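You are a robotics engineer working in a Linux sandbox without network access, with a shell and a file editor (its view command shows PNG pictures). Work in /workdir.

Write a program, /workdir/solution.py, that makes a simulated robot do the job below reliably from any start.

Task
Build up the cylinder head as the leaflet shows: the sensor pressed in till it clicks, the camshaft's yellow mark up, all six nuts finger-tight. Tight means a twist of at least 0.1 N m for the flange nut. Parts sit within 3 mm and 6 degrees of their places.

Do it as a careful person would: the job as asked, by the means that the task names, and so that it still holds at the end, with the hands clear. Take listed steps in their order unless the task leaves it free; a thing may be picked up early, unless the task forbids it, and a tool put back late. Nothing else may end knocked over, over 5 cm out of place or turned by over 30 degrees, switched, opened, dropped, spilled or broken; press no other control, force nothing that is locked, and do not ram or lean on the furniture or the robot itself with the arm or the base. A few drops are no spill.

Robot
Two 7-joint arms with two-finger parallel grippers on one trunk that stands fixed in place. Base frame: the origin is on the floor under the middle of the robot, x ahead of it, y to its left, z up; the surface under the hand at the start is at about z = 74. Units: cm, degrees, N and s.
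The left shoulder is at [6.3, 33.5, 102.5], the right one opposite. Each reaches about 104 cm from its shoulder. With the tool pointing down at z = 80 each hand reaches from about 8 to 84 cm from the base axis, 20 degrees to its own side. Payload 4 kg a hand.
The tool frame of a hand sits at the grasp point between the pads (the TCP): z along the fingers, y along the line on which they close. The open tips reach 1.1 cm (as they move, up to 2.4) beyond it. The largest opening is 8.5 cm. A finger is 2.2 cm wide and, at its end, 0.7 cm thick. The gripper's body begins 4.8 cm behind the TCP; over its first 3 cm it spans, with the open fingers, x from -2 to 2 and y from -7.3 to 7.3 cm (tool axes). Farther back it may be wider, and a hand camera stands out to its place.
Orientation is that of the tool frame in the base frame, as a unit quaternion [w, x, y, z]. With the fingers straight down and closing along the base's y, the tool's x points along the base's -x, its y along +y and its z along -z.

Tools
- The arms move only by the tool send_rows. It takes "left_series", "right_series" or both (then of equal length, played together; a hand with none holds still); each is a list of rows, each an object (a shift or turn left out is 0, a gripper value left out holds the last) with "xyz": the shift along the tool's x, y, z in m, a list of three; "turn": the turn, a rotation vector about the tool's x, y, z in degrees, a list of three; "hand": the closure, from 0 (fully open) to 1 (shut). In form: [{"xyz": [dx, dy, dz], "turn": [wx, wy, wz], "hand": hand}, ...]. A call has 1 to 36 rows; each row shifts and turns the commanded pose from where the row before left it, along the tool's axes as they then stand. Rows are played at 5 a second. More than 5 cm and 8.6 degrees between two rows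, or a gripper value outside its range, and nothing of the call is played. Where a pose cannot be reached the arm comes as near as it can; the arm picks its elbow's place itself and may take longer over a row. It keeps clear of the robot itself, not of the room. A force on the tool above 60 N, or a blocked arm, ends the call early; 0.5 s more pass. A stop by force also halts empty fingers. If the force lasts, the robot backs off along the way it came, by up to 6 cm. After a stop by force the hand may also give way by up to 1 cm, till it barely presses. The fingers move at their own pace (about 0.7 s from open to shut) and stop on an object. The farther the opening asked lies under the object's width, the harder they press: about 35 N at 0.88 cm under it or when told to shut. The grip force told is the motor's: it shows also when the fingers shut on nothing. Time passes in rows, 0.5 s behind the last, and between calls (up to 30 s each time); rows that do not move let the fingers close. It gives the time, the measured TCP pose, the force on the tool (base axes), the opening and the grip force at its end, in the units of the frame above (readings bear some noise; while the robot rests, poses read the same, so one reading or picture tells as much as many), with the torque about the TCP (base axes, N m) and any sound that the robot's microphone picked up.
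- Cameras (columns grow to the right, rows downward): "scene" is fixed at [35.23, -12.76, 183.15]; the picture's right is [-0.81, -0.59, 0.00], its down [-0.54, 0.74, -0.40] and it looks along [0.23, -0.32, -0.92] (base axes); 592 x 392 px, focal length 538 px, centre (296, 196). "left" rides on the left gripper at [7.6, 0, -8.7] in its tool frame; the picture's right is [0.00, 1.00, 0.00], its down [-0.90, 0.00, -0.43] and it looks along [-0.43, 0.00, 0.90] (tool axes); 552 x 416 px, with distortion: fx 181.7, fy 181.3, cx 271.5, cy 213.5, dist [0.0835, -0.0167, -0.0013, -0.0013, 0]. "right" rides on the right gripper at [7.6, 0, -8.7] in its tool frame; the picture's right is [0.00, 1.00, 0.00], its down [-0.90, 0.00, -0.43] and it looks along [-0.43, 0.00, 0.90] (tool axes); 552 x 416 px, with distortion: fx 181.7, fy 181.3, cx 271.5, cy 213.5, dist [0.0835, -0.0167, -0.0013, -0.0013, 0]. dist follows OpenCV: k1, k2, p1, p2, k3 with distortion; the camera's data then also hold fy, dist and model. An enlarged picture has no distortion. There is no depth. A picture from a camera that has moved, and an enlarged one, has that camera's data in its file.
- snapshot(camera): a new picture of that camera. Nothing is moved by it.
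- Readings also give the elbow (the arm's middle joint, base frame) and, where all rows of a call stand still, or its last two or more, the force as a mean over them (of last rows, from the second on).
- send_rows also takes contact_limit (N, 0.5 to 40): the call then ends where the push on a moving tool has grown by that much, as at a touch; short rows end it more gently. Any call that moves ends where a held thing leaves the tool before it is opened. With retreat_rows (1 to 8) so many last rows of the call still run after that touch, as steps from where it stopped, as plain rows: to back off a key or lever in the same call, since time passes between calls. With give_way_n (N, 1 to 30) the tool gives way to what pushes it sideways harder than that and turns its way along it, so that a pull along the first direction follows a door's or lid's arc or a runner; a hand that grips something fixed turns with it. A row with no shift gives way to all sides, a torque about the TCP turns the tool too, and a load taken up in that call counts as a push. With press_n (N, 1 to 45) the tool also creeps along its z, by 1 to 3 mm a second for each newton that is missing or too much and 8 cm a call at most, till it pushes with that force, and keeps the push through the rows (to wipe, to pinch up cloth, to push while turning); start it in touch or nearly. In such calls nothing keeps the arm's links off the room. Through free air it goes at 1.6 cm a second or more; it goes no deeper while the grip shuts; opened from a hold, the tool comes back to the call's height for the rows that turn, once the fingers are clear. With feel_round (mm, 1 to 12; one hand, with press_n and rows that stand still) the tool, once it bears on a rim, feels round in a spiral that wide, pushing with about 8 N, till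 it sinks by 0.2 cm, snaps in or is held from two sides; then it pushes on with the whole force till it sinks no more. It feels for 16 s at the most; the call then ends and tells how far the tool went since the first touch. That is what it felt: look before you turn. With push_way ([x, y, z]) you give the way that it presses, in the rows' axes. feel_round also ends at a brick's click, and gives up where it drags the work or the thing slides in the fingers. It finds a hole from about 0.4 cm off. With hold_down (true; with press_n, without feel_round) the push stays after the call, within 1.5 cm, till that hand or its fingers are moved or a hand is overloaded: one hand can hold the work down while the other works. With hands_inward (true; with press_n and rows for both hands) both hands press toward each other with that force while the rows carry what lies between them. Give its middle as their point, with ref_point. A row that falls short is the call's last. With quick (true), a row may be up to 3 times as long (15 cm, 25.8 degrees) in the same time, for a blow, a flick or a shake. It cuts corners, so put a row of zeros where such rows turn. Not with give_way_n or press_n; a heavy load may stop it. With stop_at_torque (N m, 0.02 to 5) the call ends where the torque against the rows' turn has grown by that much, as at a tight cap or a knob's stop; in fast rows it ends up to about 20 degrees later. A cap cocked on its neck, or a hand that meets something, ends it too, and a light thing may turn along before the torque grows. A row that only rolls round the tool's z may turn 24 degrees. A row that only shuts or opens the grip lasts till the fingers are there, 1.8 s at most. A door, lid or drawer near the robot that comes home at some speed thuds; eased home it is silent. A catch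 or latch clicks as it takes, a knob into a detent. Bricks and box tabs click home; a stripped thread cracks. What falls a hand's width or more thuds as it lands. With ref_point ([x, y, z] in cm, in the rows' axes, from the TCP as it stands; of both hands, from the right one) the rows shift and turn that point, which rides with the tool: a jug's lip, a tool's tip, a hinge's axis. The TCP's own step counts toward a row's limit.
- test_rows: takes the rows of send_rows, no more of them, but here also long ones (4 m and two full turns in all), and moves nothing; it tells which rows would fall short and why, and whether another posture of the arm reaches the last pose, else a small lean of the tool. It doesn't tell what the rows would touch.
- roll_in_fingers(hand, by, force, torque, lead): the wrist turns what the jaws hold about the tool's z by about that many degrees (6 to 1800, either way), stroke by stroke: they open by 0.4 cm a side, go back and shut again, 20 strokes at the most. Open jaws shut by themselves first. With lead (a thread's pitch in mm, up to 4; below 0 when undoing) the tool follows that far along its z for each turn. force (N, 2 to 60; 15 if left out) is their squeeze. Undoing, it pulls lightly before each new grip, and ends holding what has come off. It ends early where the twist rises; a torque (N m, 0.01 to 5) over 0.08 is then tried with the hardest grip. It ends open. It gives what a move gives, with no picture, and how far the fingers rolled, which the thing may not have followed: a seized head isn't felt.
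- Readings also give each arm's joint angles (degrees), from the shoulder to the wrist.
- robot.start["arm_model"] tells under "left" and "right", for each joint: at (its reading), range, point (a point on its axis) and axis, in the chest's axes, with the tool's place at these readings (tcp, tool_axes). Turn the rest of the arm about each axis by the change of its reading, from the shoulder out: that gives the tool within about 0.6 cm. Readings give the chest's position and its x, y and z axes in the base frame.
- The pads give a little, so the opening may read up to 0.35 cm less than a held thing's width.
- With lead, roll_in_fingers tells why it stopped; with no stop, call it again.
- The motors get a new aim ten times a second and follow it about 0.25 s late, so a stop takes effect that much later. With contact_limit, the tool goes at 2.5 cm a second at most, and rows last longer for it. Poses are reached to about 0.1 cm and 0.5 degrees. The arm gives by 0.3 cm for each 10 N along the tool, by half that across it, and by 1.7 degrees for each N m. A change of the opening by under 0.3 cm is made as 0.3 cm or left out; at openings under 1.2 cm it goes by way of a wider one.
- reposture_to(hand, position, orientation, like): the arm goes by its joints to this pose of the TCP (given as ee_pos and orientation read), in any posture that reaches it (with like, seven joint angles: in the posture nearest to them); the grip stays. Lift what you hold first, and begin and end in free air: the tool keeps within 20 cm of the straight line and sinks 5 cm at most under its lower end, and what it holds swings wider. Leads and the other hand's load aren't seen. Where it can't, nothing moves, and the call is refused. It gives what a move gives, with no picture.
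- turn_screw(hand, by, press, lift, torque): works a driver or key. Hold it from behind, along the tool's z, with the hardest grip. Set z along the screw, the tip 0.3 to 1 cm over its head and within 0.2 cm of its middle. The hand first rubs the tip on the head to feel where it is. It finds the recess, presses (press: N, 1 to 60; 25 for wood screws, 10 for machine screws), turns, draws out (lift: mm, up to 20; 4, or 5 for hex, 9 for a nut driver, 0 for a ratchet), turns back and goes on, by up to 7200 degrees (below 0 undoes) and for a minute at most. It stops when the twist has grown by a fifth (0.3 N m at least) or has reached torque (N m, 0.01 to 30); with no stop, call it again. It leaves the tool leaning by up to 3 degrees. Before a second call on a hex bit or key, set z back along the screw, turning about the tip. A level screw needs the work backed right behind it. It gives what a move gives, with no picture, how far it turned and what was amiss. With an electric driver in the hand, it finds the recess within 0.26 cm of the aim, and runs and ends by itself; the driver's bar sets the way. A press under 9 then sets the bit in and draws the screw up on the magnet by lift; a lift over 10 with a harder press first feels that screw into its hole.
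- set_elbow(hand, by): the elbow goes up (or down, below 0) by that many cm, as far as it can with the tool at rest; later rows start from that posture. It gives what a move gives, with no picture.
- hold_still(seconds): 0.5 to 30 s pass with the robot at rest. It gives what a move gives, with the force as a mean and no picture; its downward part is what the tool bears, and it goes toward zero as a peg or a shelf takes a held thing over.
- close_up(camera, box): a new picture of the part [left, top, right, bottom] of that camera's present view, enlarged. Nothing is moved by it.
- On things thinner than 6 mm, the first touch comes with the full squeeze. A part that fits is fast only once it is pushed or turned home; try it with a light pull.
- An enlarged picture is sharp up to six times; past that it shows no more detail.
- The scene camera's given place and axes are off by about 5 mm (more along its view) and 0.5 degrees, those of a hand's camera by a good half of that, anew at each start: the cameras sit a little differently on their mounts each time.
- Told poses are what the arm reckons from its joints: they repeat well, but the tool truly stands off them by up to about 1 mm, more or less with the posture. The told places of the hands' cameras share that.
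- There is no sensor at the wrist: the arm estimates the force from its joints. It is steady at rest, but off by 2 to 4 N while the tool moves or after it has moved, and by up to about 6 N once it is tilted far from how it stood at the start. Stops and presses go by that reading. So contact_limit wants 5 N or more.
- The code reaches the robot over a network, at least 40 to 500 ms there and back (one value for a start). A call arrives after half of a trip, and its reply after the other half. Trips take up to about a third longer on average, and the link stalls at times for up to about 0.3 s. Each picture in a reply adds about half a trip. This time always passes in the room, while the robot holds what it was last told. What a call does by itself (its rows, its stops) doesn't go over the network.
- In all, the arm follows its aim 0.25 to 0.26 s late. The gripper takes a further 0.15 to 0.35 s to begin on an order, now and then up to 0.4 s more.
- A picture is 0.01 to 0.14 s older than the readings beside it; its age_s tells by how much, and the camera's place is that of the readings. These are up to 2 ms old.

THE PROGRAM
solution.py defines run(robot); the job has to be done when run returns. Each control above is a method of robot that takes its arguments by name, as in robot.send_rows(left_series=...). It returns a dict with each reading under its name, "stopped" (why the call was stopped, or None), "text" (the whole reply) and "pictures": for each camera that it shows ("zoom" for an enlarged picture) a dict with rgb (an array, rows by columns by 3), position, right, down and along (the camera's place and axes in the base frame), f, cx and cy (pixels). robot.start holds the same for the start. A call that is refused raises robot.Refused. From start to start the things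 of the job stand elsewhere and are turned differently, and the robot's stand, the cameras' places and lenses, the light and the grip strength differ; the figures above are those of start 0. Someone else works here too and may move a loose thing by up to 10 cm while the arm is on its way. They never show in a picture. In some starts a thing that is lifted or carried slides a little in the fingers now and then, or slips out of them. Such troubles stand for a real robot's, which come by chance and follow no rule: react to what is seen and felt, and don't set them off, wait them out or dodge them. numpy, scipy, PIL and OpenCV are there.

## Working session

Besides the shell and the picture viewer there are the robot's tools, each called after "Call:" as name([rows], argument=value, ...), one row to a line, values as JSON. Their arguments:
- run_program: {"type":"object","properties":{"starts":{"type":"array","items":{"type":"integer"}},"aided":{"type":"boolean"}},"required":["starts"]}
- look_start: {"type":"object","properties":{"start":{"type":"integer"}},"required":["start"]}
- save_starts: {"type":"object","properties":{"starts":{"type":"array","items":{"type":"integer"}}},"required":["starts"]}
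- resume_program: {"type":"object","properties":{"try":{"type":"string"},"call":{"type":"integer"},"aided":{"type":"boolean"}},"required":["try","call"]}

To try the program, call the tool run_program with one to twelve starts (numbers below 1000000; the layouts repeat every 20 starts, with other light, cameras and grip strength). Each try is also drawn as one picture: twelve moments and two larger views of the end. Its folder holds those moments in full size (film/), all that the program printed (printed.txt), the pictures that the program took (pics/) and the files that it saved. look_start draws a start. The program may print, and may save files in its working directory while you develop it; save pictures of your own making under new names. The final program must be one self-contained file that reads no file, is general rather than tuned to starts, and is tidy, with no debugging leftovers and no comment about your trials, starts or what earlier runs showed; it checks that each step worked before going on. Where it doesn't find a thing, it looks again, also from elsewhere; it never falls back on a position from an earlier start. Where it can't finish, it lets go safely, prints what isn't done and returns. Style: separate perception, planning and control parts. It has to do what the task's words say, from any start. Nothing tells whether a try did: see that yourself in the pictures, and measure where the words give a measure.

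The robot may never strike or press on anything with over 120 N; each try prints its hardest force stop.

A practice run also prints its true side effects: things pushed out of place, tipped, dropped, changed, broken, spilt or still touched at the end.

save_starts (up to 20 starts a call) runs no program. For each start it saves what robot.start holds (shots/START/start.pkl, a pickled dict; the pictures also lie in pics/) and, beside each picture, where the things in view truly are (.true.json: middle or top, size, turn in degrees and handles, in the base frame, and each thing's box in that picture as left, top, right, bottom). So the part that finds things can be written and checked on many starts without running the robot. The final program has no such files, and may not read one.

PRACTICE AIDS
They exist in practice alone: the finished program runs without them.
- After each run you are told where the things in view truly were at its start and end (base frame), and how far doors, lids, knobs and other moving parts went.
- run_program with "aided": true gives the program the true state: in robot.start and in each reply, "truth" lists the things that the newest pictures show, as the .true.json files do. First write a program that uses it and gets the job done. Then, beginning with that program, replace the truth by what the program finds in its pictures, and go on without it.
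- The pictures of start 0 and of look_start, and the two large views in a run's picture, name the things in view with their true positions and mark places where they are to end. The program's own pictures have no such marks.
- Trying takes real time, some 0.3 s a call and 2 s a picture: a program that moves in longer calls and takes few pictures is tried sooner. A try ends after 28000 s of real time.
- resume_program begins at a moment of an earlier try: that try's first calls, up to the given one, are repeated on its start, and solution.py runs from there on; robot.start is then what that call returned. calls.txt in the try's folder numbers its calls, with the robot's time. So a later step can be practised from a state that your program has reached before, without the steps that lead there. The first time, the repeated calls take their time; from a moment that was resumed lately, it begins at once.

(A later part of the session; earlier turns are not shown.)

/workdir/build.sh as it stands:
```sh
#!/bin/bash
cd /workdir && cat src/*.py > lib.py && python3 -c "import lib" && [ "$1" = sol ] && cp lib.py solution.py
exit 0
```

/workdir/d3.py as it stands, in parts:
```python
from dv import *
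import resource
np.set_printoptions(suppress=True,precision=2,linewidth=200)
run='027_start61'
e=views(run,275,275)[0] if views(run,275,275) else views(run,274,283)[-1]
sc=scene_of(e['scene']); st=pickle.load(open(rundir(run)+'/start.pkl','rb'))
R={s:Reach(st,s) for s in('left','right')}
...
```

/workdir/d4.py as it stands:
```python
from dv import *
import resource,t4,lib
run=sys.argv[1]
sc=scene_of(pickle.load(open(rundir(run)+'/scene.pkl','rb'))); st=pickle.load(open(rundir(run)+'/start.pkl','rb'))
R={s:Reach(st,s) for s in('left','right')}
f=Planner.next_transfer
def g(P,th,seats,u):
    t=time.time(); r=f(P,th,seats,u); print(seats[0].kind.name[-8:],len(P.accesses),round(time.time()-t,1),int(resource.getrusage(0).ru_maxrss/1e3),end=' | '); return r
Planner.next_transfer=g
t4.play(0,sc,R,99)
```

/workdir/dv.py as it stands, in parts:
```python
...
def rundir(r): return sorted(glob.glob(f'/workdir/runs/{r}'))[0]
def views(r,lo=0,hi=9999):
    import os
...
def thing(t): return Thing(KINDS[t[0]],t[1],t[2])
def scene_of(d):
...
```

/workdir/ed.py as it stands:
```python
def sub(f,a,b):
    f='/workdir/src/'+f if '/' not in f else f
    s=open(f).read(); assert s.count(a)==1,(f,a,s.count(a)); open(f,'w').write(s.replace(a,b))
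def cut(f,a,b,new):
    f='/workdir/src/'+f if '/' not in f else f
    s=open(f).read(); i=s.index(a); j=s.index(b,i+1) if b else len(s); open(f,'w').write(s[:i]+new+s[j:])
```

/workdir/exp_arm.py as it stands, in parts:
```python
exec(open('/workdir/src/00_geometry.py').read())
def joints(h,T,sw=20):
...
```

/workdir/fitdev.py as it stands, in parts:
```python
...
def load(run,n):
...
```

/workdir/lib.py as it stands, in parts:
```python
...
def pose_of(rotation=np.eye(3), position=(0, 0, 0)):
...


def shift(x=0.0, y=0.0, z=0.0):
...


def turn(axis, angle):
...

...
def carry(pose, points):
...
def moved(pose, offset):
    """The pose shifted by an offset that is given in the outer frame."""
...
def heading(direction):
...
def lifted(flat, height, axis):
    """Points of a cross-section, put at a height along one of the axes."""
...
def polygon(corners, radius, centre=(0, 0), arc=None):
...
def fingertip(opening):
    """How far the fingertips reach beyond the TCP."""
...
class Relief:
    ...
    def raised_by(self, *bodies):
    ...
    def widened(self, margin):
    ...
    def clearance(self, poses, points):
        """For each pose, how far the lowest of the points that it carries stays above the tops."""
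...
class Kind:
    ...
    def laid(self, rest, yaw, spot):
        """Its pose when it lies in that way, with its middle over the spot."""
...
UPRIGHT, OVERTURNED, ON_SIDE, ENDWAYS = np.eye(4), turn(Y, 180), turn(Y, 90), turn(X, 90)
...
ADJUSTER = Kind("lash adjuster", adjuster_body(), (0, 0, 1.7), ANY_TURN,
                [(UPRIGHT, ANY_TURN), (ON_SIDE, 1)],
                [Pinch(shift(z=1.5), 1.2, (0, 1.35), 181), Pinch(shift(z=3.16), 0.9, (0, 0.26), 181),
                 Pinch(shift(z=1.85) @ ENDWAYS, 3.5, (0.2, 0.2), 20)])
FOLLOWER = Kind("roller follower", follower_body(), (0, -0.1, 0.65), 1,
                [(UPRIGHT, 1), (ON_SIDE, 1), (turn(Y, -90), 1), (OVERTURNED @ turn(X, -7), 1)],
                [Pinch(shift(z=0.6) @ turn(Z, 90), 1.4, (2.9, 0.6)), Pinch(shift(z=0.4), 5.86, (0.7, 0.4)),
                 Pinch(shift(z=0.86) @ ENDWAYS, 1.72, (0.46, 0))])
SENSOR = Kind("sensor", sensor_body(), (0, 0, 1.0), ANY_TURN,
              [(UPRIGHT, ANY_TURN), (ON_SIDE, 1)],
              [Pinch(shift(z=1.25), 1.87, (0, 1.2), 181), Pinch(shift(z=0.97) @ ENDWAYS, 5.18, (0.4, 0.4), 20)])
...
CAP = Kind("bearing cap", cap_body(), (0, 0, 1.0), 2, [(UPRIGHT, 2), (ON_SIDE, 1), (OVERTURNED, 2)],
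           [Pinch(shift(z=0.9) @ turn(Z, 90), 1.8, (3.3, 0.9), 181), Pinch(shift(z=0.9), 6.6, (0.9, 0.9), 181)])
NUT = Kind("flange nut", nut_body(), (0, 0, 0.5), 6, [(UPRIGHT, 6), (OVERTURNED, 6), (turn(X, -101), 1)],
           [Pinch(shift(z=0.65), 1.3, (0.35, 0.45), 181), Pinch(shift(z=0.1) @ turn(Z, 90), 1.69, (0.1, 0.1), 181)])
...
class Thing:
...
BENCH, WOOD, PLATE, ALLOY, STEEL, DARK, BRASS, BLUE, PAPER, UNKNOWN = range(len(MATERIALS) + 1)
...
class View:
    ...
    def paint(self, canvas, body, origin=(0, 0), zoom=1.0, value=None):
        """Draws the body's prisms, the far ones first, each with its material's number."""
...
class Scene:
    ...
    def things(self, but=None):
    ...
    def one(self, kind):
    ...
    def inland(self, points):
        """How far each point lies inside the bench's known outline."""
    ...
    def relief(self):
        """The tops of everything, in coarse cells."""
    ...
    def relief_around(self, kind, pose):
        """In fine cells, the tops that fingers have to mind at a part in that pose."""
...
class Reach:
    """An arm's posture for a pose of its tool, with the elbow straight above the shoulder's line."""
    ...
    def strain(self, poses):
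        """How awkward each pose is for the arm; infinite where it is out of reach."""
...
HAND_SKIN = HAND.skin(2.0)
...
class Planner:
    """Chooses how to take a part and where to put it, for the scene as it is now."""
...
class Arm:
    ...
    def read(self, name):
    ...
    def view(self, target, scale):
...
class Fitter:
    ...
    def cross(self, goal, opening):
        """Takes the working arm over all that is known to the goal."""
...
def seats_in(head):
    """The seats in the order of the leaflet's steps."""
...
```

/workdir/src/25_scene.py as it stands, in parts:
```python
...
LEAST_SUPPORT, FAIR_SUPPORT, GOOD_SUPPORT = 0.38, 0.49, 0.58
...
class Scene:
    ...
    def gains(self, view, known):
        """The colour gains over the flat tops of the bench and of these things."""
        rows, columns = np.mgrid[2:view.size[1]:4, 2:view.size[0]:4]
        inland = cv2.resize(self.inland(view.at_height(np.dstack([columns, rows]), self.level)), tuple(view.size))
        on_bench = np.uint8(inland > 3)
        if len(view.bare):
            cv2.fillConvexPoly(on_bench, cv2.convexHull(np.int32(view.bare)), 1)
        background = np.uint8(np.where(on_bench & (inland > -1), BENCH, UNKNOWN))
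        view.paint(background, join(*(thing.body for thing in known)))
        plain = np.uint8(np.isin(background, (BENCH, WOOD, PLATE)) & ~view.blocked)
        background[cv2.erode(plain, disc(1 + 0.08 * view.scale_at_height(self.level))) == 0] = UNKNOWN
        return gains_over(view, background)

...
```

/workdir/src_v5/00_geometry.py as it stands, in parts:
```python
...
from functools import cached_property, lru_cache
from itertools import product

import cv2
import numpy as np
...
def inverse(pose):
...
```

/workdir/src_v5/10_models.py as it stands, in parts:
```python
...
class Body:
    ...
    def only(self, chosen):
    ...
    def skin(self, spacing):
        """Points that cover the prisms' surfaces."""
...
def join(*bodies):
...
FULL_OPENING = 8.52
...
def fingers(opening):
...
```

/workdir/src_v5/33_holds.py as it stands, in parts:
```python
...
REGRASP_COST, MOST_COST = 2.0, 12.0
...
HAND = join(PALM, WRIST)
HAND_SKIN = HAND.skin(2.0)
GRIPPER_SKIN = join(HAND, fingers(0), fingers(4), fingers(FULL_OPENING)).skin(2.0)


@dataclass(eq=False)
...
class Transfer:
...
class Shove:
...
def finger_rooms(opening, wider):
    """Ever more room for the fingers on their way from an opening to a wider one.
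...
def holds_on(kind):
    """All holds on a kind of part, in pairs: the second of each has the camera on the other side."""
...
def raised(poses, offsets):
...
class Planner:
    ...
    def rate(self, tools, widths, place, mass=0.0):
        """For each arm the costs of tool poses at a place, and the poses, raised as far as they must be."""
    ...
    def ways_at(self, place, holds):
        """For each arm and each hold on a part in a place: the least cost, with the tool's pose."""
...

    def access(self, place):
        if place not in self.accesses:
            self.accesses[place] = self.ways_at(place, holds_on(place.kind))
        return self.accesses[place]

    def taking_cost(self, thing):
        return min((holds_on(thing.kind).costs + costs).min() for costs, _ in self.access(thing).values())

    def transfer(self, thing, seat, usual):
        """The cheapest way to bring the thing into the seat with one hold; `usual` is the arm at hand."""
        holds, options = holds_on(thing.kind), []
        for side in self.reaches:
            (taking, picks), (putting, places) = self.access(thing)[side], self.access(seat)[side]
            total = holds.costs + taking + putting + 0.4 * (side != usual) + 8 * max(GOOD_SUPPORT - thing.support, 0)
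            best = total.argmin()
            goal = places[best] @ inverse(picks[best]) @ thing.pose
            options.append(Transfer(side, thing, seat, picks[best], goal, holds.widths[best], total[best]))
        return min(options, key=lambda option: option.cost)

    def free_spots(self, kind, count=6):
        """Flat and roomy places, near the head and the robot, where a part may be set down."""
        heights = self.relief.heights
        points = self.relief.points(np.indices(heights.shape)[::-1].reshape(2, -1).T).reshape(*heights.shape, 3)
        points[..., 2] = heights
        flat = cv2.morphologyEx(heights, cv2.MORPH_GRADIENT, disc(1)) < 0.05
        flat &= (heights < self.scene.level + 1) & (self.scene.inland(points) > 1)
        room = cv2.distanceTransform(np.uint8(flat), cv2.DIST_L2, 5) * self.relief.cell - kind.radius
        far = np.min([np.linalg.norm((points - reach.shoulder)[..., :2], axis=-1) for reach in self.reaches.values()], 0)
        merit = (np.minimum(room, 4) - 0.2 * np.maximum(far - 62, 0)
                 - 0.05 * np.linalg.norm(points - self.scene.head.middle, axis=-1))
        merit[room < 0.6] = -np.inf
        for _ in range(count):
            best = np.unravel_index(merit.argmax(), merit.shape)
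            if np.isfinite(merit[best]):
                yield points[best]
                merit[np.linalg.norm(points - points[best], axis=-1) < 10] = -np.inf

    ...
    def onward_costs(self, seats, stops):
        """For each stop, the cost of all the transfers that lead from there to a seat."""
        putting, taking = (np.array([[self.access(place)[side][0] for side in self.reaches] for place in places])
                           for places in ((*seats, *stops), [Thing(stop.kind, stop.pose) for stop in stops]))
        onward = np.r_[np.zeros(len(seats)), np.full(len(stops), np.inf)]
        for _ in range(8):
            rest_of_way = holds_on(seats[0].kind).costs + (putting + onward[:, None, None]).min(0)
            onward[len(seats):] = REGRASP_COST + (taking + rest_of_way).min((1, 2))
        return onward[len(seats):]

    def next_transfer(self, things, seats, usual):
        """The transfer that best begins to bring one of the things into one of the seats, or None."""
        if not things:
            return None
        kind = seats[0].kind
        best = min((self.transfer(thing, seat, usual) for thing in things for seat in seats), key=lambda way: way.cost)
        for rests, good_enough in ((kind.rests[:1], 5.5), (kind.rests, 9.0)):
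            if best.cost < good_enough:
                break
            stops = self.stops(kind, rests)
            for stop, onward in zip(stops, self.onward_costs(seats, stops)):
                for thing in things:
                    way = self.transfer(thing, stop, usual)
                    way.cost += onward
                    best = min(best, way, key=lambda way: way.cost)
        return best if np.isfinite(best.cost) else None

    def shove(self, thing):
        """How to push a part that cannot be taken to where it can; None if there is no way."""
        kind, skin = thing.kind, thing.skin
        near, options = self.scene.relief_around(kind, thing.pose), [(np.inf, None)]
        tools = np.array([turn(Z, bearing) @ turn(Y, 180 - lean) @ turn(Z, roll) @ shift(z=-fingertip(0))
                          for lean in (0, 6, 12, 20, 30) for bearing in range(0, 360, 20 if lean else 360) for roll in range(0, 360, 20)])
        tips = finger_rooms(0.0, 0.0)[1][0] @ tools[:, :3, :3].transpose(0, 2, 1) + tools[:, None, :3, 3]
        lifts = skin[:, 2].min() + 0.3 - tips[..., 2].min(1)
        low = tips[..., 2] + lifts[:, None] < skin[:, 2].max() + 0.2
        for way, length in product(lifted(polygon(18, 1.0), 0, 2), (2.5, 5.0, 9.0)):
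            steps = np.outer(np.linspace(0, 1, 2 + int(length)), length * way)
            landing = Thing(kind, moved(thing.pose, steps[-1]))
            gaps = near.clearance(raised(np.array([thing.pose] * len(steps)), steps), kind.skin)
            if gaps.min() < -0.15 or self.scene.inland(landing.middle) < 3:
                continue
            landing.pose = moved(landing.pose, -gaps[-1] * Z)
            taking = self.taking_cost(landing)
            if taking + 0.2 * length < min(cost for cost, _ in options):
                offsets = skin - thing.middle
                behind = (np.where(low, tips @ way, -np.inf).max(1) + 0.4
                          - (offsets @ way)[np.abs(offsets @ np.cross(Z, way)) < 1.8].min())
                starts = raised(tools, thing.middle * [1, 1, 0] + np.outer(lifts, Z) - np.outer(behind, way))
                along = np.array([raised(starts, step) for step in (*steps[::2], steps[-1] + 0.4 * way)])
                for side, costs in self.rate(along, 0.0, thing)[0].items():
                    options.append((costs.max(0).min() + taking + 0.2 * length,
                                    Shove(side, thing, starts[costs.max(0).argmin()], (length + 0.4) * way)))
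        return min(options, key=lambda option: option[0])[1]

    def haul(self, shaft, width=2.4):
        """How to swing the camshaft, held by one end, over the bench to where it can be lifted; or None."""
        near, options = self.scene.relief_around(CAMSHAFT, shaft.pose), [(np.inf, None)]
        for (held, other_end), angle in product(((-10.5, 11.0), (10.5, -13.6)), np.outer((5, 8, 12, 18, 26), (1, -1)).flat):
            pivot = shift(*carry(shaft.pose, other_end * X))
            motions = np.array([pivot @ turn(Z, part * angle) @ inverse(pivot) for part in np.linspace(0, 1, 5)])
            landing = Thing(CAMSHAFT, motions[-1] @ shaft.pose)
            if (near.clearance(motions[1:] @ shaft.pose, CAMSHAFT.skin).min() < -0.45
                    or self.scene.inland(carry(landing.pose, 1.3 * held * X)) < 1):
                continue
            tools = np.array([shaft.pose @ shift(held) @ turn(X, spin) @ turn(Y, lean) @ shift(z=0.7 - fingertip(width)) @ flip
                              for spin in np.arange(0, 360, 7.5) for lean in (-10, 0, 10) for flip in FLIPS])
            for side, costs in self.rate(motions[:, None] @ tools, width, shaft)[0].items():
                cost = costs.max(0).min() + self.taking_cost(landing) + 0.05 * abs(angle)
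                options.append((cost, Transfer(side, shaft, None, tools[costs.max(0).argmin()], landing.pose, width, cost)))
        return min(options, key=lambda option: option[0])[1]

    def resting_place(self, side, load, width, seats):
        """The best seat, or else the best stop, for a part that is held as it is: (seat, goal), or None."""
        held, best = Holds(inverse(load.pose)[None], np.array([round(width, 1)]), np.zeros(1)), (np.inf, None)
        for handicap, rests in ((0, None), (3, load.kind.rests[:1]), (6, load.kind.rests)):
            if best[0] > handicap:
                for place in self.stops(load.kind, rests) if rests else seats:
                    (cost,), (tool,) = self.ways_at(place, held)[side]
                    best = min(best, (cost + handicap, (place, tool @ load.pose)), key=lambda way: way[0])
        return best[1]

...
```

View /workdir/v/m.png

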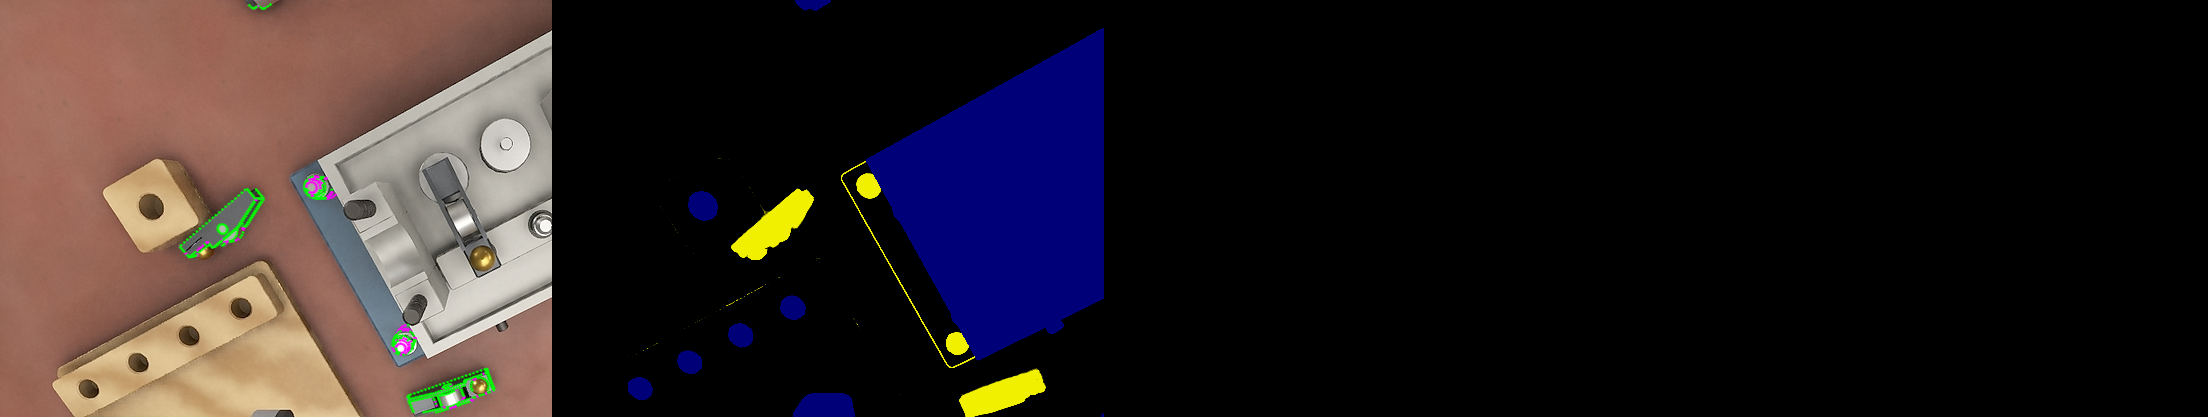

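```bash
cd /workdir && export OMP_NUM_THREADS=1 OPENBLAS_NUM_THREADS=1 && python3 - <<'E'
from ed import *
cut('33_holds.py','    def access(self, place):','    def free_spots','''    def access(self, place):
        """What each hold (columns) costs each arm (rows) at a place."""
        if place not in self.accesses:
            ways = self.ways_at(place, holds_on(place.kind))
            self.accesses[place] = np.float32([costs for costs, _ in ways.values()])
        return self.accesses[place]

    def taking_cost(self, thing):
        return (holds_on(thing.kind).costs + self.access(thing)).min()

    def transfer_costs(self, thing, seat, usual):
        """What it costs each arm to bring the thing into the seat with each hold; `usual` is the arm at hand."""
        return (holds_on(thing.kind).costs + self.access(thing) + self.access(seat)
                + [[0.4 * (side != usual)] for side in self.reaches] + 8 * max(GOOD_SUPPORT - thing.support, 0))

    def transfer(self, thing, seat, usual, cost):
        """The cheapest way to bring the thing into the seat with one hold."""
        holds = holds_on(thing.kind)
        arm, hold = divmod(self.transfer_costs(thing, seat, usual).argmin(), len(holds.costs))
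        side = list(self.reaches)[arm]
        pick, put = (self.ways_at(place, holds)[side][1][hold] for place in (thing, seat))
        return Transfer(side, thing, seat, pick, put @ inverse(pick) @ thing.pose, holds.widths[hold], cost)

''')
sub('33_holds.py','''        putting, taking = (np.array([[self.access(place)[side][0] for side in self.reaches] for place in places])
''','''        putting, taking = (np.array([self.access(place) for place in places])
''')
sub('33_holds.py','''        onward = np.r_[np.zeros(len(seats)), np.full(len(stops), np.inf)]
        for _ in range(8):
            rest_of_way = holds_on(seats[0].kind).costs + (putting + onward[:, None, None]).min(0)
            onward[len(seats):] = REGRASP_COST + (taking + rest_of_way).min((1, 2))
''','''        onward = np.float32([0] * len(seats) + [np.inf] * len(stops))
        for _ in range(8):
            rest_of_way = np.float32(holds_on(seats[0].kind).costs) + (putting + onward[:, None, None]).min(0)
            onward[len(seats):] = REGRASP_COST + (taking + rest_of_way).min((1, 2))
''')
cut('33_holds.py','''        if not things:
            return None
''','    def shove(self','''        def cheapest(places, onward_costs):
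            return min(((self.transfer_costs(thing, place, usual).min() + onward, thing, place) for thing in things
                        for place, onward in zip(places, onward_costs)), key=cost_of, default=(np.inf,))

        kind, best = seats[0].kind, cheapest(seats, np.zeros(len(seats)))
        for rests, good_enough in ((kind.rests[:1], 5.5), (kind.rests, 9.0)):
            if best[0] > good_enough and any(np.isfinite(self.taking_cost(thing)) for thing in things):
                stops = self.stops(kind, rests)
                best = min(best, cheapest(stops, self.onward_costs(seats, stops)), key=cost_of)
        return self.transfer(*best[1:], usual, best[0]) if np.isfinite(best[0]) else None

''')
s=open('src/33_holds.py').read().replace('key=lambda option: option[0]','key=cost_of').replace('key=lambda way: way[0]','key=cost_of'); open('src/33_holds.py','w').write(s)
sub('33_holds.py','''GRIPPER_SKIN = join(HAND, fingers(0), fingers(4), fingers(FULL_OPENING)).skin(2.0)
''','''GRIPPER_SKIN = join(HAND, fingers(0), fingers(4), fingers(FULL_OPENING)).skin(2.0)
cost_of = itemgetter(0)
''')
sub('00_geometry.py','from itertools import product\n','from itertools import product\nfrom operator import itemgetter\n')
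sub('25_scene.py','''        view.paint(background, join(*(thing.body for thing in known)))
''','''        bodies = join(*(thing.body for thing in known))
        view.paint(background, bodies)
        view.paint(background, bodies.only(~np.isin(bodies.materials, (WOOD, PLATE))), value=UNKNOWN)
''')
E
./build.sh; python3 d4.py 027_start84; echo; python3 c5.py 027_start98 s 130 | head -20; sed -n 1,140p src/10_models.py
```

```text
adjuster 8 0.7 128 | adjuster 6 0.4 134 | adjuster 4 0.3 134 | adjuster 2 0.2 134 | follower 8 0.9 136 | follower 6 0.2 136 | follower 4 0.1 136 | follower 722 16.8 245 | follower 146 3.7 245 | follower 2 0.1 245 | sensor 170 6.0 245 | sensor 2 0.1 245 | camshaft 2 0.1 245 | 0 NONE camshaft [(array([14.2, -2.2,  2.7]), array([-0.,  0.,  1.]))]
ring cap 8 0.6 245 | ring cap 6 0.2 245 | ring cap 4 0.1 245 | ange nut 12 0.7 245 | ange nut 10 0.5 245 | ange nut 8 0.4 245 | ange nut 6 0.3 245 | ange nut 4 0.2 245 | ange nut 2 0.2 245 | 
view 130
 recognise 2534 [222. 226.] -> llower[-21.2, 6.4, 0.7] up[-1.0, 0.0, 0.0] yaw-17 s0.83/204 True
 recognise 2192 [450. 394.] -> llower[-13.5, -10.5, 0.7] up[0.0, 0.0, 1.0] yaw83 s0.78/251 True


# ======================================================================================
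# Models: the shapes of the parts, the fixtures and the gripper
# ======================================================================================
#
# A body is a set of convex prisms and an outline. Each row of an outline is one sample of
# an edge: its point (3), its tangent (3), the radius of the cylinder whose flank it stands
# for (0 for a sharp edge) and how deep it lies sunk in a hole.

MATERIALS = ("bench", "wood", "plate", "alloy", "steel", "dark", "brass", "blue", "paper")
ROUND = 12
NO_EDGES = np.zeros((0, 8))


def lifted(flat, height, axis):
    """Points of a cross-section, put at a height along one of the axes."""
    flat = np.atleast_2d(np.asarray(flat, float))
    return np.roll(np.c_[np.full(len(flat), float(height)), flat], axis, axis=1)


def polygon(corners, radius, centre=(0, 0), arc=None):
    angles = np.radians(np.linspace(*(arc or (0, 360)), corners, endpoint=bool(arc)))
    return centre + radius * np.c_[np.cos(angles), np.sin(angles)]


def line(a, b, flank=0.0):
    a, b = np.asarray(a, float), np.asarray(b, float)
    count = int(np.ceil(7 * np.linalg.norm(b - a) ** 0.6))
    along = (np.arange(count)[:, None] + 0.5) / count
    return np.c_[a + along * (b - a), np.tile([*unit(b - a), flank, 0.0], (count, 1))]


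def path(*points):
    return np.vstack([line(a, b) for a, b in zip(points, points[1:])])


def loop(section, height, axis=2):
    points = lifted(section, height, axis)
    return path(*points, points[0])


def ring(radius, height, axis=2, centre=(0, 0), arc=(0, 360), sunk=0.0):
    count = int(np.ceil(30 * radius ** 0.6 * (arc[1] - arc[0]) / 360))
    angles = np.radians(arc[0] + (arc[1] - arc[0]) * (np.arange(count) + 0.5) / count)
    spokes = np.c_[np.cos(angles), np.sin(angles)]
    return np.c_[lifted(centre + radius * spokes, height, axis),
                 lifted(spokes[:, ::-1] * [-1, 1], 0, axis), np.tile([0.0, sunk], (count, 1))]


@dataclass
class Body:
    corners: np.ndarray     # prisms x 2 ROUND x 3
    planes: np.ndarray      # prisms x (ROUND + 2) x 4; inside, normal . point + offset < 0
    materials: np.ndarray
    outline: np.ndarray

    def at(self, pose):
        outline = self.outline.copy()
        outline[:, :3] = carry(pose, outline[:, :3])
        outline[:, 3:6] = outline[:, 3:6] @ pose[:3, :3].T
        return Body(carry(pose, self.corners), self.planes @ inverse(pose), self.materials, outline)

    def with_edges(self, *edges):
        return Body(self.corners, self.planes, self.materials, np.vstack([self.outline, *edges]))

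    def plain(self):
        """The same prisms without an outline."""
        return Body(self.corners, self.planes, self.materials, NO_EDGES)

    def outlined_above(self, height):
        return self.plain().with_edges(self.outline[self.outline[:, 2] > height])

    def only(self, chosen):
        return Body(self.corners[chosen], self.planes[chosen], self.materials[chosen], NO_EDGES)

    @property
    def points(self):
        return self.corners.reshape(-1, 3)

    def skin(self, spacing):
        """Points that cover the prisms' surfaces."""
        def steps(length):
            return np.linspace(0, 1, int(np.ceil(length / spacing)) + 1)

        points = []
        for corners in self.corners:
            low, rise = corners[:ROUND], corners[ROUND] - corners[0]
            rim = np.vstack([a + np.outer(steps(np.linalg.norm(b - a)), b - a) for a, b in zip(low, np.roll(low, -1, 0))])
            spokes = rim - rim.mean(0)
            end = np.vstack([rim - part * spokes for part in steps(np.linalg.norm(spokes, axis=1).min())])
            points += [*(rim + part * rise for part in steps(np.linalg.norm(rise))), end, end + rise]
        points = np.vstack(points)
        points = points[~self.contains(points, -0.05)]
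        return points[np.sort(np.unique(np.round(points / spacing * 2), return_index=True, axis=0)[1])]

    def contains(self, points, margin):
        """Whether each point lies in one of the prisms, or within the margin of one."""
        heights = np.float32(points) @ np.float32(self.planes[..., :3].reshape(-1, 3).T)
        heights = heights.reshape(*heights.shape[:-1], *self.planes.shape[:2]) + np.float32(self.planes[..., 3])
        return heights.max(-1).min(-1) < margin

    def crossings(self, starts, directions, shrink=0.0):
        """How far along each ray it enters and leaves each prism (rays x prisms)."""
        flat = self.planes.reshape(-1, 4).astype(np.float32)
        shape = (-1, *self.planes.shape[:2])
        height = (np.float32(starts) @ flat[:, :3].T + flat[:, 3] + shrink).reshape(shape)
        rate = (np.float32(directions) @ flat[:, :3].T).reshape(shape)
        reach = -height / np.where(np.abs(rate) < 1e-6, np.float32(1e-6), rate)
        enters = rate <= -1e-6
        return np.where(enters, reach, -np.inf).max(2), np.where(enters, np.inf, reach).min(2)


def join(*bodies):
    return Body(*(np.concatenate([getattr(body, name) for body in bodies])
                  for name in ("corners", "planes", "materials", "outline")))


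def prism(material, section, low, high, axis=2):
    """A convex cross-section, drawn out along one of the axes."""
    section = np.asarray(section, float)
    sides = np.roll(section, -1, 0) - section
    normals = unit(sides[:, ::-1] * [1, -1])
    normals *= np.sign(np.sum(normals * (section - section.mean(0)), 1))[:, None]
    order = np.minimum(np.arange(ROUND), len(section) - 1)
    walls = np.c_[lifted(normals, 0, axis), -np.sum(normals * section, 1)][order]
    planes = np.vstack([walls, [*np.eye(3)[axis], -high], [*-np.eye(3)[axis], low]])
    ends = lifted(section, low, axis), lifted(section, high, axis)
    outline = np.vstack([loop(section, low, axis), loop(section, high, axis), *map(line, *ends)])
    return Body(np.vstack([end[order] for end in ends])[None], planes[None],
                np.array([MATERIALS.index(material)]), outline)


def rectangle(a, b):
    return [(a[0], b[0]), (a[1], b[0]), (a[1], b[1]), (a[0], b[1])]


def box(material, x, y, z):
    return prism(material, rectangle(x, y), *z)
```

```bash
cd /workdir && export OMP_NUM_THREADS=1 OPENBLAS_NUM_THREADS=1 && cat > mc.py <<'E'
"""random placements near fixtures: can the part be taken or shoved? mc.py h0|h1 N"""
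from dv import *
np.set_printoptions(suppress=True,precision=1,linewidth=200)
RUNS=['026_start41','026_start42','020_start43','025_start64','026_start45','020_start46','025_start47','026_start48','026_start49','020_start50','026_start51','020_start52','026_start53','026_start54','026_start55','020_start56','020_start57','026_start78','026_start59','020_start40']
def staged(run,kind):
    sc=scene_of(pickle.load(open(rundir(run)+'/scene.pkl','rb'))); st=pickle.load(open(rundir(run)+'/start.pkl','rb'))
    for seats in seats_in(sc.head.pose):
        k=seats[0].kind
        if k is kind: break
        sc.loose=[t for t in sc.loose if t.kind is not k]; sc.fitted+=[Thing(k,s.pose) for s in seats]
    return sc,{s:Reach(st,s) for s in('left','right')},seats
def case(seed):
    rng=np.random.default_rng(seed); run=RUNS[seed%20]; kind=[ADJUSTER,FOLLOWER,SENSOR,CAP,NUT][rng.choice(5,p=[.22,.25,.23,.13,.17])]
    sc,R,seats=staged(run,kind); own=[t for t in sc.loose if t.kind is kind]
    if not own: return
    old=own[rng.integers(len(own))]; sc.loose.remove(old); rel=sc.ground.raised_by(*(t.body for t in sc.loose))
    for _ in range(200):
        rest=kind.rests[rng.integers(len(kind.rests))][0] if rng.random()<.4 else kind.rests[kind is SENSOR][0]
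        if kind is SENSOR: rest=ON_SIDE
        spot=old.middle*[1,1,0]+74*Z+turn(Z,rng.uniform(0,360))[:3,0]*rng.uniform(4,10)
        pose=kind.laid(rest,rng.uniform(0,360),spot)
        if rel.clearance([pose],kind.skin)[0]>-.05 and sc.inland(spot)>2: break
    else: return
    t=Thing(kind,pose); sc.loose.append(t); return run,sc,R,seats,t
if __name__=='__main__':
    n=bad=sh=0; half=int(sys.argv[1][1:])
    for seed in (range(half,int(sys.argv[2]),2) if len(sys.argv)==3 else list(map(int,sys.argv[2:]))[half::2]):
        c=case(seed)
        if not c: continue
        run,sc,R,seats,t=c; n+=1; P=Planner(sc,R,[]); cost=P.taking_cost(t)
        if cost>8:
            t0=time.time(); s=P.shove(t); sh+=1
            if s is None or len(sys.argv)>3:
                bad+=np.isinf(cost) and s is None; print(seed,run[-2:],t.kind.name[-8:],carry(inverse(sc.head.pose),t.middle),'up',t.pose[2,:3],'yaw',round(heading((inverse(sc.head.pose)@t.pose)[:3,[2,1][abs(t.pose[2,2])>.5 or t.kind in (FOLLOWER,CAP)]])),'cost',round(cost,1),'far',round(min(np.linalg.norm((t.middle-r.shoulder)[:2]) for r in R.values())),s and sc.head.pose[:3,:3].T@s.push,round(time.time()-t0))
    print('n',n,'shove',sh,'bad',bad)
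E
cat both.sh; time (timeout 570 python3 mc.py h0 1200 > /tmp/a0 2>&1 & timeout 570 python3 mc.py h1 1200 > /tmp/a1 2>&1; wait); cat /tmp/a0 /tmp/a1 | head -60
```

```text
#!/bin/bash
export OMP_NUM_THREADS=1 OPENBLAS_NUM_THREADS=1
python3 $1 h0 > v/h0.txt 2>&1 & python3 $1 h1 > v/h1.txt 2>&1; wait; cat v/h0.txt v/h1.txt | cut -c1-${2:-330} | head -${3:-45}
Traceback (most recent call last):
  File "/workdir/mc.py", line 34, in <module>
    bad+=np.isinf(cost) and s is None; print(seed,run[-2:],t.kind.name[-8:],carry(inverse(sc.head.pose),t.middle),'up',t.pose[2,:3],'yaw',round(heading((inverse(sc.head.pose)@t.pose)[:3,[2,1][abs(t.pose[2,2])>.5 or t.kind in (FOLLOWER,CAP)]])),'cost',round(cost,1),'far',round(min(np.linalg.norm((t.middle-r.shoulder)[:2]) for r in R.values())),s and sc.head.pose[:3,:3].T@s.push,round(time.time()-t0))
                                                                                                                                                                                          ~~~~~^^^^^^^^^^^^^^^^^^^^^^^^^^^^^^^^^^^^^^^^^^^^^^^^^
TypeError: list indices must be integers or slices, not numpy.bool
Traceback (most recent call last):
  File "/workdir/mc.py", line 28, in <module>
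    c=case(seed)
  File "/workdir/mc.py", line 14, in case
    sc,R,seats=staged(run,kind); own=[t for t in sc.loose if t.kind is kind]
               ~~~~~~^^^^^^^^^^
  File "/workdir/mc.py", line 6, in staged
    sc=scene_of(pickle.load(open(rundir(run)+'/scene.pkl','rb'))); st=pickle.load(open(rundir(run)+'/start.pkl','rb'))
                            ~~~~^^^^^^^^^^^^^^^^^^^^^^^^^^^^^^^
FileNotFoundError: [Errno 2] No such file or directory: '/workdir/runs/025_start64/scene.pkl'
real	0m27.501s
user	0m28.400s
sys	0m0.590s
```

```bash
cd /workdir && export OMP_NUM_THREADS=1 OPENBLAS_NUM_THREADS=1 && ls runs/*/scene.pkl | cut -d/ -f2 | tr '\n' ' '; ls scenes | tr '\n' ' '; sed -i "s/'025_start64'/'026_start64'/; s/'025_start47'/'020_start47'/; s/\[2,1\]\[abs(t.pose\[2,2\])>.5 or t.kind in (FOLLOWER,CAP)\]/[2,1][int(abs(t.pose[2,2])>.5 or t.kind in (FOLLOWER,CAP))]/" mc.py; time (timeout 570 python3 -u mc.py h0 800 > /tmp/a0 2>&1 & timeout 570 python3 -u mc.py h1 800 > /tmp/a1 2>&1; wait); cat /tmp/a0 /tmp/a1 | cut -c1-200| head -60
```

```text
016_start0 016_start10 019_start1 019_start11 019_start13 019_start14 019_start15 019_start19 019_start2 019_start5 019_start8 019_start9 020_start40 020_start43 020_start44 020_start46 020_start47 020_start50 020_start52 020_start56 020_start57 020_start58 025_start31 025_start44 025_start47 026_start41 026_start42 026_start45 026_start48 026_start49 026_start51 026_start53 026_start54 026_start55 026_start59 026_start64 026_start78 027_start61 027_start62 027_start65 027_start69 027_start73 027_start75 027_start84 027_start98 0.pkl 1.pkl 10.pkl 11.pkl 12.pkl 13.pkl 14.pkl 15.pkl 16.pkl 17.pkl 18.pkl 19.pkl 2.pkl 5.pkl 6.pkl 7.pkl 8.pkl 9.pkl n0.pkl n1.pkl n10.pkl n11.pkl n12.pkl n13.pkl n14.pkl n15.pkl n16.pkl n17.pkl n18.pkl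 n19.pkl n2.pkl n31.pkl n40.pkl n43.pkl n44.pkl n47.pkl n50.pkl n52.pkl n57.pkl n6.pkl n64.pkl n7.pkl n8.pkl n9.pkl 330 51 ange nut [0.5 9.4 0.5] up [0. 0. 1.] yaw -106 cost inf far 76 None 2
598 59 ange nut [ 7.3 -8.2  0.8] up [ 0.  -1.  -0.2] yaw -126 cost inf far 55 None 1
664 45 ring cap [45.2 22.9  0.8] up [-0.  0. -1.] yaw 75 cost inf far 98 None 2
690 51 ange nut [ 4.4 10.4  0.8] up [ 0.  -1.  -0.2] yaw -180 cost inf far 76 None 1
n 400 shove 7 bad 4
201 42 ange nut [7.4 8.8 0.5] up [0. 0. 1.] yaw 7 cost inf far 76 None 1
243 64 sensor [10.1 -9.8  0.9] up [-1.  0.  0.] yaw -14 cost inf far 57 None 0
685 46 sensor [-1.2  9.6  0.9] up [-1.  0.  0.] yaw -1 cost inf far 74 None 1
751 52 adjuster [-39.6  -3.6   0.6] up [-1.  0.  0.] yaw -89 cost inf far 57 None 2
n 400 shove 6 bad 4
real	1m3.427s
user	2m3.779s
sys	0m0.433s
```

```bash
cd /workdir && export OMP_NUM_THREADS=1 OPENBLAS_NUM_THREADS=1 && python3 - <<'E'
from ed import *
cut('33_holds.py','    def shove(self, thing):','    def haul(self','''    def shove(self, thing):
        """How to push a part that cannot be taken to where it can; None if there is no way."""
        kind, offsets, axes = thing.kind, thing.skin - thing.middle, pose_of(self.scene.head.pose[:3, :3])
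        near, options = self.scene.relief_around(kind, thing.pose), [(np.inf, None)]
        tools = np.array([axes @ turn(Z, bearing) @ turn(Y, 180 - lean) @ turn(Z, roll) @ shift(z=-fingertip(0))
                          for lean in (0, 6, 12, 20, 30, 45) for bearing in np.arange(0, 360, 22.5 if lean else 360)
                          for roll in np.arange(0, 360, 22.5)])
        tips = finger_rooms(0.0, 0.0)[1][0] @ tools[:, :3, :3].transpose(0, 2, 1) + tools[:, None, :3, 3]
        lifts = offsets[:, 2].min() + 0.3 - tips[..., 2].min(1)
        low = tips[..., 2] + lifts[:, None] < offsets[:, 2].max() + 0.2
        for way, length in product(carry(axes, lifted(polygon(16, 1.0), 0, 2)), (2.5, 5.0, 9.0, 13.0)):
            steps, across = np.outer(np.linspace(0, 1, 2 + int(length)), length * way), np.cross(Z, way)
            landing = Thing(kind, moved(thing.pose, steps[-1]))
            gaps = near.clearance(raised(np.array([thing.pose] * len(steps)), steps), kind.skin)
            if gaps.min() < min(gaps[0], 0) - 0.15 and gaps[len(gaps) // 2:].min() < -0.15 or self.scene.inland(landing.middle) < 3:
                continue
            landing.pose = moved(landing.pose, -gaps[-1] * Z)
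            for aside in (0, -0.9, 0.9):
                cost = self.taking_cost(landing) + 0.2 * length + 2 * abs(aside)
                if cost < min(options, key=cost_of)[0]:
                    behind = (np.where(low, tips @ way, -np.inf).max(1) + 0.4
                              - (offsets @ way)[np.abs(offsets @ across - aside) < 1.8].min())
                    starts = raised(tools, thing.middle + aside * across + np.outer(lifts, Z) - np.outer(behind, way))
                    along = np.array([raised(starts, step) for step in (*steps[::2], steps[-1] + 0.4 * way)])
                    options += [(cost + costs.max(0).min(), Shove(side, thing, starts[costs.max(0).argmin()], (length + 0.4) * way))
                                for side, costs in self.rate(along, 0.0, thing)[0].items()]
        return min(options, key=cost_of)[1]

''')
sub('33_holds.py','if gaps.min() < min(gaps[0], 0) - 0.15 and gaps[len(gaps) // 2:].min() < -0.15 or self.scene.inland(landing.middle) < 3:','if gaps[1:].min() < -0.15 or self.scene.inland(landing.middle) < 3:')
sub('33_holds.py','''            gaps = near.clearance(raised(np.array([thing.pose] * len(steps)), steps), kind.skin)
''','''            gaps = near.widened(-0.2).clearance(raised(np.array([thing.pose] * len(steps)), steps), kind.skin)
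''')
E
./build.sh; (python3 -u mc.py h0 330 201 598 243 664 685 690 751 > /tmp/a0 2>&1 &  python3 -u mc.py h1 330 201 598 243 664 685 690 751 > /tmp/a1 2>&1; wait); cat /tmp/a0 /tmp/a1 | cut -c1-200; python3 d3.py | tail -2 | cut -c1-200
```

```text
330 51 ange nut [0.5 9.4 0.5] up [0. 0. 1.] yaw -106 cost inf far 76 [-5.4  0.   0. ] 4
598 59 ange nut [ 7.3 -8.2  0.8] up [ 0.  -1.  -0.2] yaw -126 cost inf far 55 [ 5.  -2.1  0. ] 2
664 45 ring cap [45.2 22.9  0.8] up [-0.  0. -1.] yaw 75 cost inf far 98 None 3
690 51 ange nut [ 4.4 10.4  0.8] up [ 0.  -1.  -0.2] yaw -180 cost inf far 76 None 1
n 4 shove 4 bad 2
201 42 ange nut [7.4 8.8 0.5] up [0. 0. 1.] yaw 7 cost inf far 76 None 3
243 64 sensor [10.1 -9.8  0.9] up [-1.  0.  0.] yaw -14 cost inf far 57 None 1
685 46 sensor [-1.2  9.6  0.9] up [-1.  0.  0.] yaw -1 cost inf far 74 [-9.4  0.   0. ] 2
751 52 adjuster [-39.6  -3.6   0.6] up [-1.  0.  0.] yaw -89 cost inf far 57 [-3.6  8.7  0. ] 5
n 4 shove 4 bad 2
None 3.518857717514038 150.644
{'lash adjuster': 2032, 'roller follower': 9650, 'sensor': 1862, 'bearing cap': 4546, 'flange nut': 1112}
```

```bash
cd /workdir && export OMP_NUM_THREADS=1 OPENBLAS_NUM_THREADS=1 && cat > d5.py <<'E'
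from mc import *
import lib
if sys.argv[1]=='61':
    run='027_start61'; e=views(run,274,283)[-1]
    sc=scene_of(e['scene']); st=pickle.load(open(rundir(run)+'/start.pkl','rb')); R={s:Reach(st,s) for s in('left','right')}; t=sc.one(SENSOR)
else: run,sc,R,seats,t=case(int(sys.argv[1]))
HH=lambda p:carry(inverse(sc.head.pose),p).round(1)
print([(x.kind.name[-6:],HH(x.middle).tolist()) for x in sc.things() if np.linalg.norm(x.middle-t.middle)<18])
P=Planner(sc,R,[]); f=P.taking_cost; seen=set()
def g(l):
    r=f(l)
    if l not in seen: print((HH(l.middle)-HH(t.middle))[:2],round(r,1),end='; '); seen.add(l)
    return r
P.taking_cost=g; rate=P.rate
def h(tools,w,place,mass=0):
    r=rate(tools,w,place,mass)
    if place is t:
        reach=np.isfinite(np.minimum(*[x.strain(tools) for x in R.values()])).all(0); hand=np.array([P.relief.widened(.8).clearance(x,HAND_SKIN)>.5 for x in tools]).all(0)
        print('\n   reach',reach.sum(),'hand',hand.sum(),'both',(reach&hand).sum(),'fine/step',np.isfinite(np.minimum(*r[0].values())).sum(1),end=' ')
    return r
P.rate=h; print(P.shove(t) is not None)
E
python3 d5.py 61 | cut -c1-600 | head -24; grep -n "^def fingers" -A32 src/10_models.py; grep -n "^PALM\|^WRIST" -A5 src/10_models.py
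```

```text
[('r head', [0.0, 0.0, 0.0]), ('block', [-24.0, 9.2, -0.0]), ('juster', [-3.5, -2.2, 6.7]), ('juster', [-7.0, -2.2, 6.7]), ('juster', [3.5, -2.2, 6.7]), ('llower', [-7.0, -0.1, 8.8]), ('llower', [-3.5, -0.1, 8.8]), ('llower', [3.5, -0.1, 8.8]), ('ng cap', [-1.0, 17.2, 1.0]), ('sensor', [-9.9, 8.2, 0.9])]
[2.5 0. ] inf; [5. 0.] inf; [9. 0.] inf; [13.  0.] inf; [2.3 0.9] inf; [4.6 1.9] 2.4; 
   reach 527 hand 286 both 18 fine/step [0 0 0 1 1] 
   reach 544 hand 189 both 1 fine/step [0 0 0 0 0] 
   reach 500 hand 384 both 34 fine/step [0 3 7 7 8] [8.3 3.4] 1.9; 
   reach 403 hand 271 both 9 fine/step [ 0  0  0  1  2 11 15] 
   reach 445 hand 185 both 0 fine/step [0 0 0 0 0 4 3] 
   reach 386 hand 370 both 19 fine/step [ 0  4  7  8 16 21 26] [12.   4.9] 1.3; 
   reach 319 hand 243 both 0 fine/step [ 0  0  0  0  2 13 19 22 20] 
   reach 369 hand 166 both 0 fine/step [ 0  0  0  0  0  2 10 10 13] 
   reach 298 hand 333 both 0 fine/step [ 0  4  6  6 16 25 31 35 38] [1.8 1.7] 3.0; 
   reach 607 hand 239 both 32 fine/step [0 0 0] 
   reach 622 hand 167 both 10 fine/step [0 0 0] 
   reach 582 hand 299 both 47 fine/step [0 0 0] [3.6 3.5] 1.3; 
   reach 506 hand 195 both 20 fine/step [0 0 0 3 4] 
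   reach 511 hand 137 both 6 fine/step [0 0 0 0 0] 
   reach 486 hand 265 both 34 fine/step [ 0  0  2 11 21] [6.4 6.3] 2.1; 
   reach 335 hand 182 both 9 fine/step [ 0  0  0  4 20 29 35] 
   reach 343 hand 131 both 6 fine/step [ 0  0  0  0 14 27 27] 
   reach 302 hand 247 both 0 fine/step [ 0  0  5 21 32 50 58] [1.  2.3] 2.0; 
   reach 539 hand 161 both 19 fine/step [0 0 0] 
   reach 554 hand 113 both 8 fine/step [0 0 0] 
   reach 562 hand 212 both 31 fine/step [0 0 0] [1.9 4.6] 1.3; 
   reach 435 hand 148 both 17 fine/step [ 0  0  0 16 23] 
327:def fingers(opening):
328-    half, tip = opening / 2, fingertip(opening)
329-    knuckle = np.array([half + 2.5, tip - 5.05])
330-    driver = np.array([5.7, -6.55]) + np.array([0.5, -2.15]) * opening / FULL_OPENING
331-    finger = join(
332-        box("dark", both(PAD_HALF_WIDTH), (half, half + 0.7), (tip - PAD_LENGTH, tip)),
333-        prism("dark", [(half + 0.7, tip - 0.65), (half + 1.3, tip - 0.95),
334-                       (half + 1.4, tip - 4.4), (half + 0.7, tip - 4.4)], -0.7, 0.7, 0),
335-        bar("dark", np.array([half + 0.75, tip - 4.4]), knuckle, 0.6, 1.4),
336-        bar("dark", knuckle, driver, 0.6, 1.4),
337-        bar("dark", driver, np.array([3.05, -9.0]), 0.6, 1.4),
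338-        bar("dark", np.array([1.3, -7.7]), np.array([half + 0.75, tip - 4.4]), 0.6, 1.9))
339-    return join(finger, finger.at(turn(Z, 180)))
340-
341-
342-PALM = join(box("dark", both(1.1), both(1.55), (-5.7, -4.8)), box("dark", both(2.0), both(2.6), (-7.3, -5.65)))
343-WRIST = join(box("dark", both(3.0), both(3.8), (-10.0, -7.3)), cylinder("dark", 3.9, -14.0, -10.0),
344-             box("dark", (-5.4, -2.9), both(1.5), (-11.9, -8.3)),
345-             box("dark", (3.0, 9.8), both(1.3), (-11.5, -8.3)),
346-             box("dark", (0, 8.0), both(4.7), (-16.7, -13.8)), cylinder("dark", 4.4, -24.0, -14.0),
347-             cylinder("dark", 6.0, -37.0, -24.0))
348-
349-
350-def gripper_marks():
351-    """The edges of the wide open gripper that its own camera sees."""
352-    half = np.vstack([
353-        line((1.1, 4.929, -2.5), (1.1, 4.929, 0.5)), line((1.1, 4.415, -2.5), (1.1, 4.415, 0.5)),
354-        line((1.1, 4.48, 0.785), (1.1, 4.86, 0.785)), line((1.1, 4.48, -2.631), (1.1, 4.86, -2.631)),
355-        line((-1.1, 4.272, -2.4), (-1.1, 4.272, 0.5)), line((-0.7, 4.272, 1.126), (0.7, 4.272, 1.126)),
356-        path((1.052, 0, -5.062), (1.052, 0.786, -4.851), (1.052, 1.533, -4.851), (1.052, 1.533, -5.1)),
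357-        ring(0.117, 1.716, 0, (3.07, -5.671))])
358-    return PALM.only([]).with_edges(half, half * [1, -1, 1, 1, -1, 1, 1, 1])
359-
342:PALM = join(box("dark", both(1.1), both(1.55), (-5.7, -4.8)), box("dark", both(2.0), both(2.6), (-7.3, -5.65)))
343:WRIST = join(box("dark", both(3.0), both(3.8), (-10.0, -7.3)), cylinder("dark", 3.9, -14.0, -10.0),
344-             box("dark", (-5.4, -2.9), both(1.5), (-11.9, -8.3)),
345-             box("dark", (3.0, 9.8), both(1.3), (-11.5, -8.3)),
346-             box("dark", (0, 8.0), both(4.7), (-16.7, -13.8)), cylinder("dark", 4.4, -24.0, -14.0),
347-             cylinder("dark", 6.0, -37.0, -24.0))
348-
```

```bash
cd /workdir && export OMP_NUM_THREADS=1 OPENBLAS_NUM_THREADS=1 && python3 d5.py 61 | cut -c1-300 | tail -22
```

```text
   reach 605 hand 85 both 0 fine/step [0 0 0] [-3.5  3.5] 1.5; 
   reach 512 hand 102 both 0 fine/step [0 0 0 0 7] 
   reach 486 hand 163 both 0 fine/step [ 0  0  0  7 16] 
   reach 512 hand 79 both 0 fine/step [0 0 0 1 4] [-6.3  6.3] 1.3; 
   reach 407 hand 99 both 0 fine/step [  0   0   0   7  94 171 191] 
   reach 344 hand 154 both 0 fine/step [  0   0   0  16  84 133 140] 
   reach 416 hand 77 both 0 fine/step [  0   0   0   4 120 207 207] [-9.2  9.1] 1.5; 
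   reach 276 hand 94 both 0 fine/step [  0   0   0  13 105 186 171 186 193] 
   reach 249 hand 151 both 0 fine/step [  0   0   0  21  98 137 151 176 186] 
   reach 275 hand 73 both 0 fine/step [  0   0   0  17 134 205 212 200 207] [-2.3  0.9] inf; [-4.6  1.9] 1.5; 
   reach 525 hand 211 both 0 fine/step [0 0 0 0 0] 
   reach 485 hand 301 both 0 fine/step [0 0 0 4 6] 
   reach 580 hand 148 both 0 fine/step [0 0 0 0 0] [-8.3  3.4] 1.5; 
   reach 480 hand 211 both 0 fine/step [  0   0   0   0  45 160 187] 
   reach 454 hand 303 both 0 fine/step [  0   0   0   6  64 157 186] 
   reach 538 hand 145 both 0 fine/step [  0   0   0   0   5 138 170] [-12.    4.9] 1.7; 
   reach 432 hand 211 both 0 fine/step [  0   0   0   0  54 181 248 308 318] 
   reach 397 hand 292 both 0 fine/step [  0   0   0   8  81 175 229 271 274] 
   reach 493 hand 144 both 0 fine/step [  0   0   0   0   6 164 276 342 352] [-2.5  0. ] inf; [-5.  0.] inf; [-9.  0.] 0.9; 
   reach 479 hand 347 both 0 fine/step [0 0 0 0 1 6 6] 
   reach 436 hand 454 both 10 fine/step [  4   1   3   6  43 142 165] 
   reach 524 hand 237 both 0 fine/step [0 0 0 0 0 0 0] False
```

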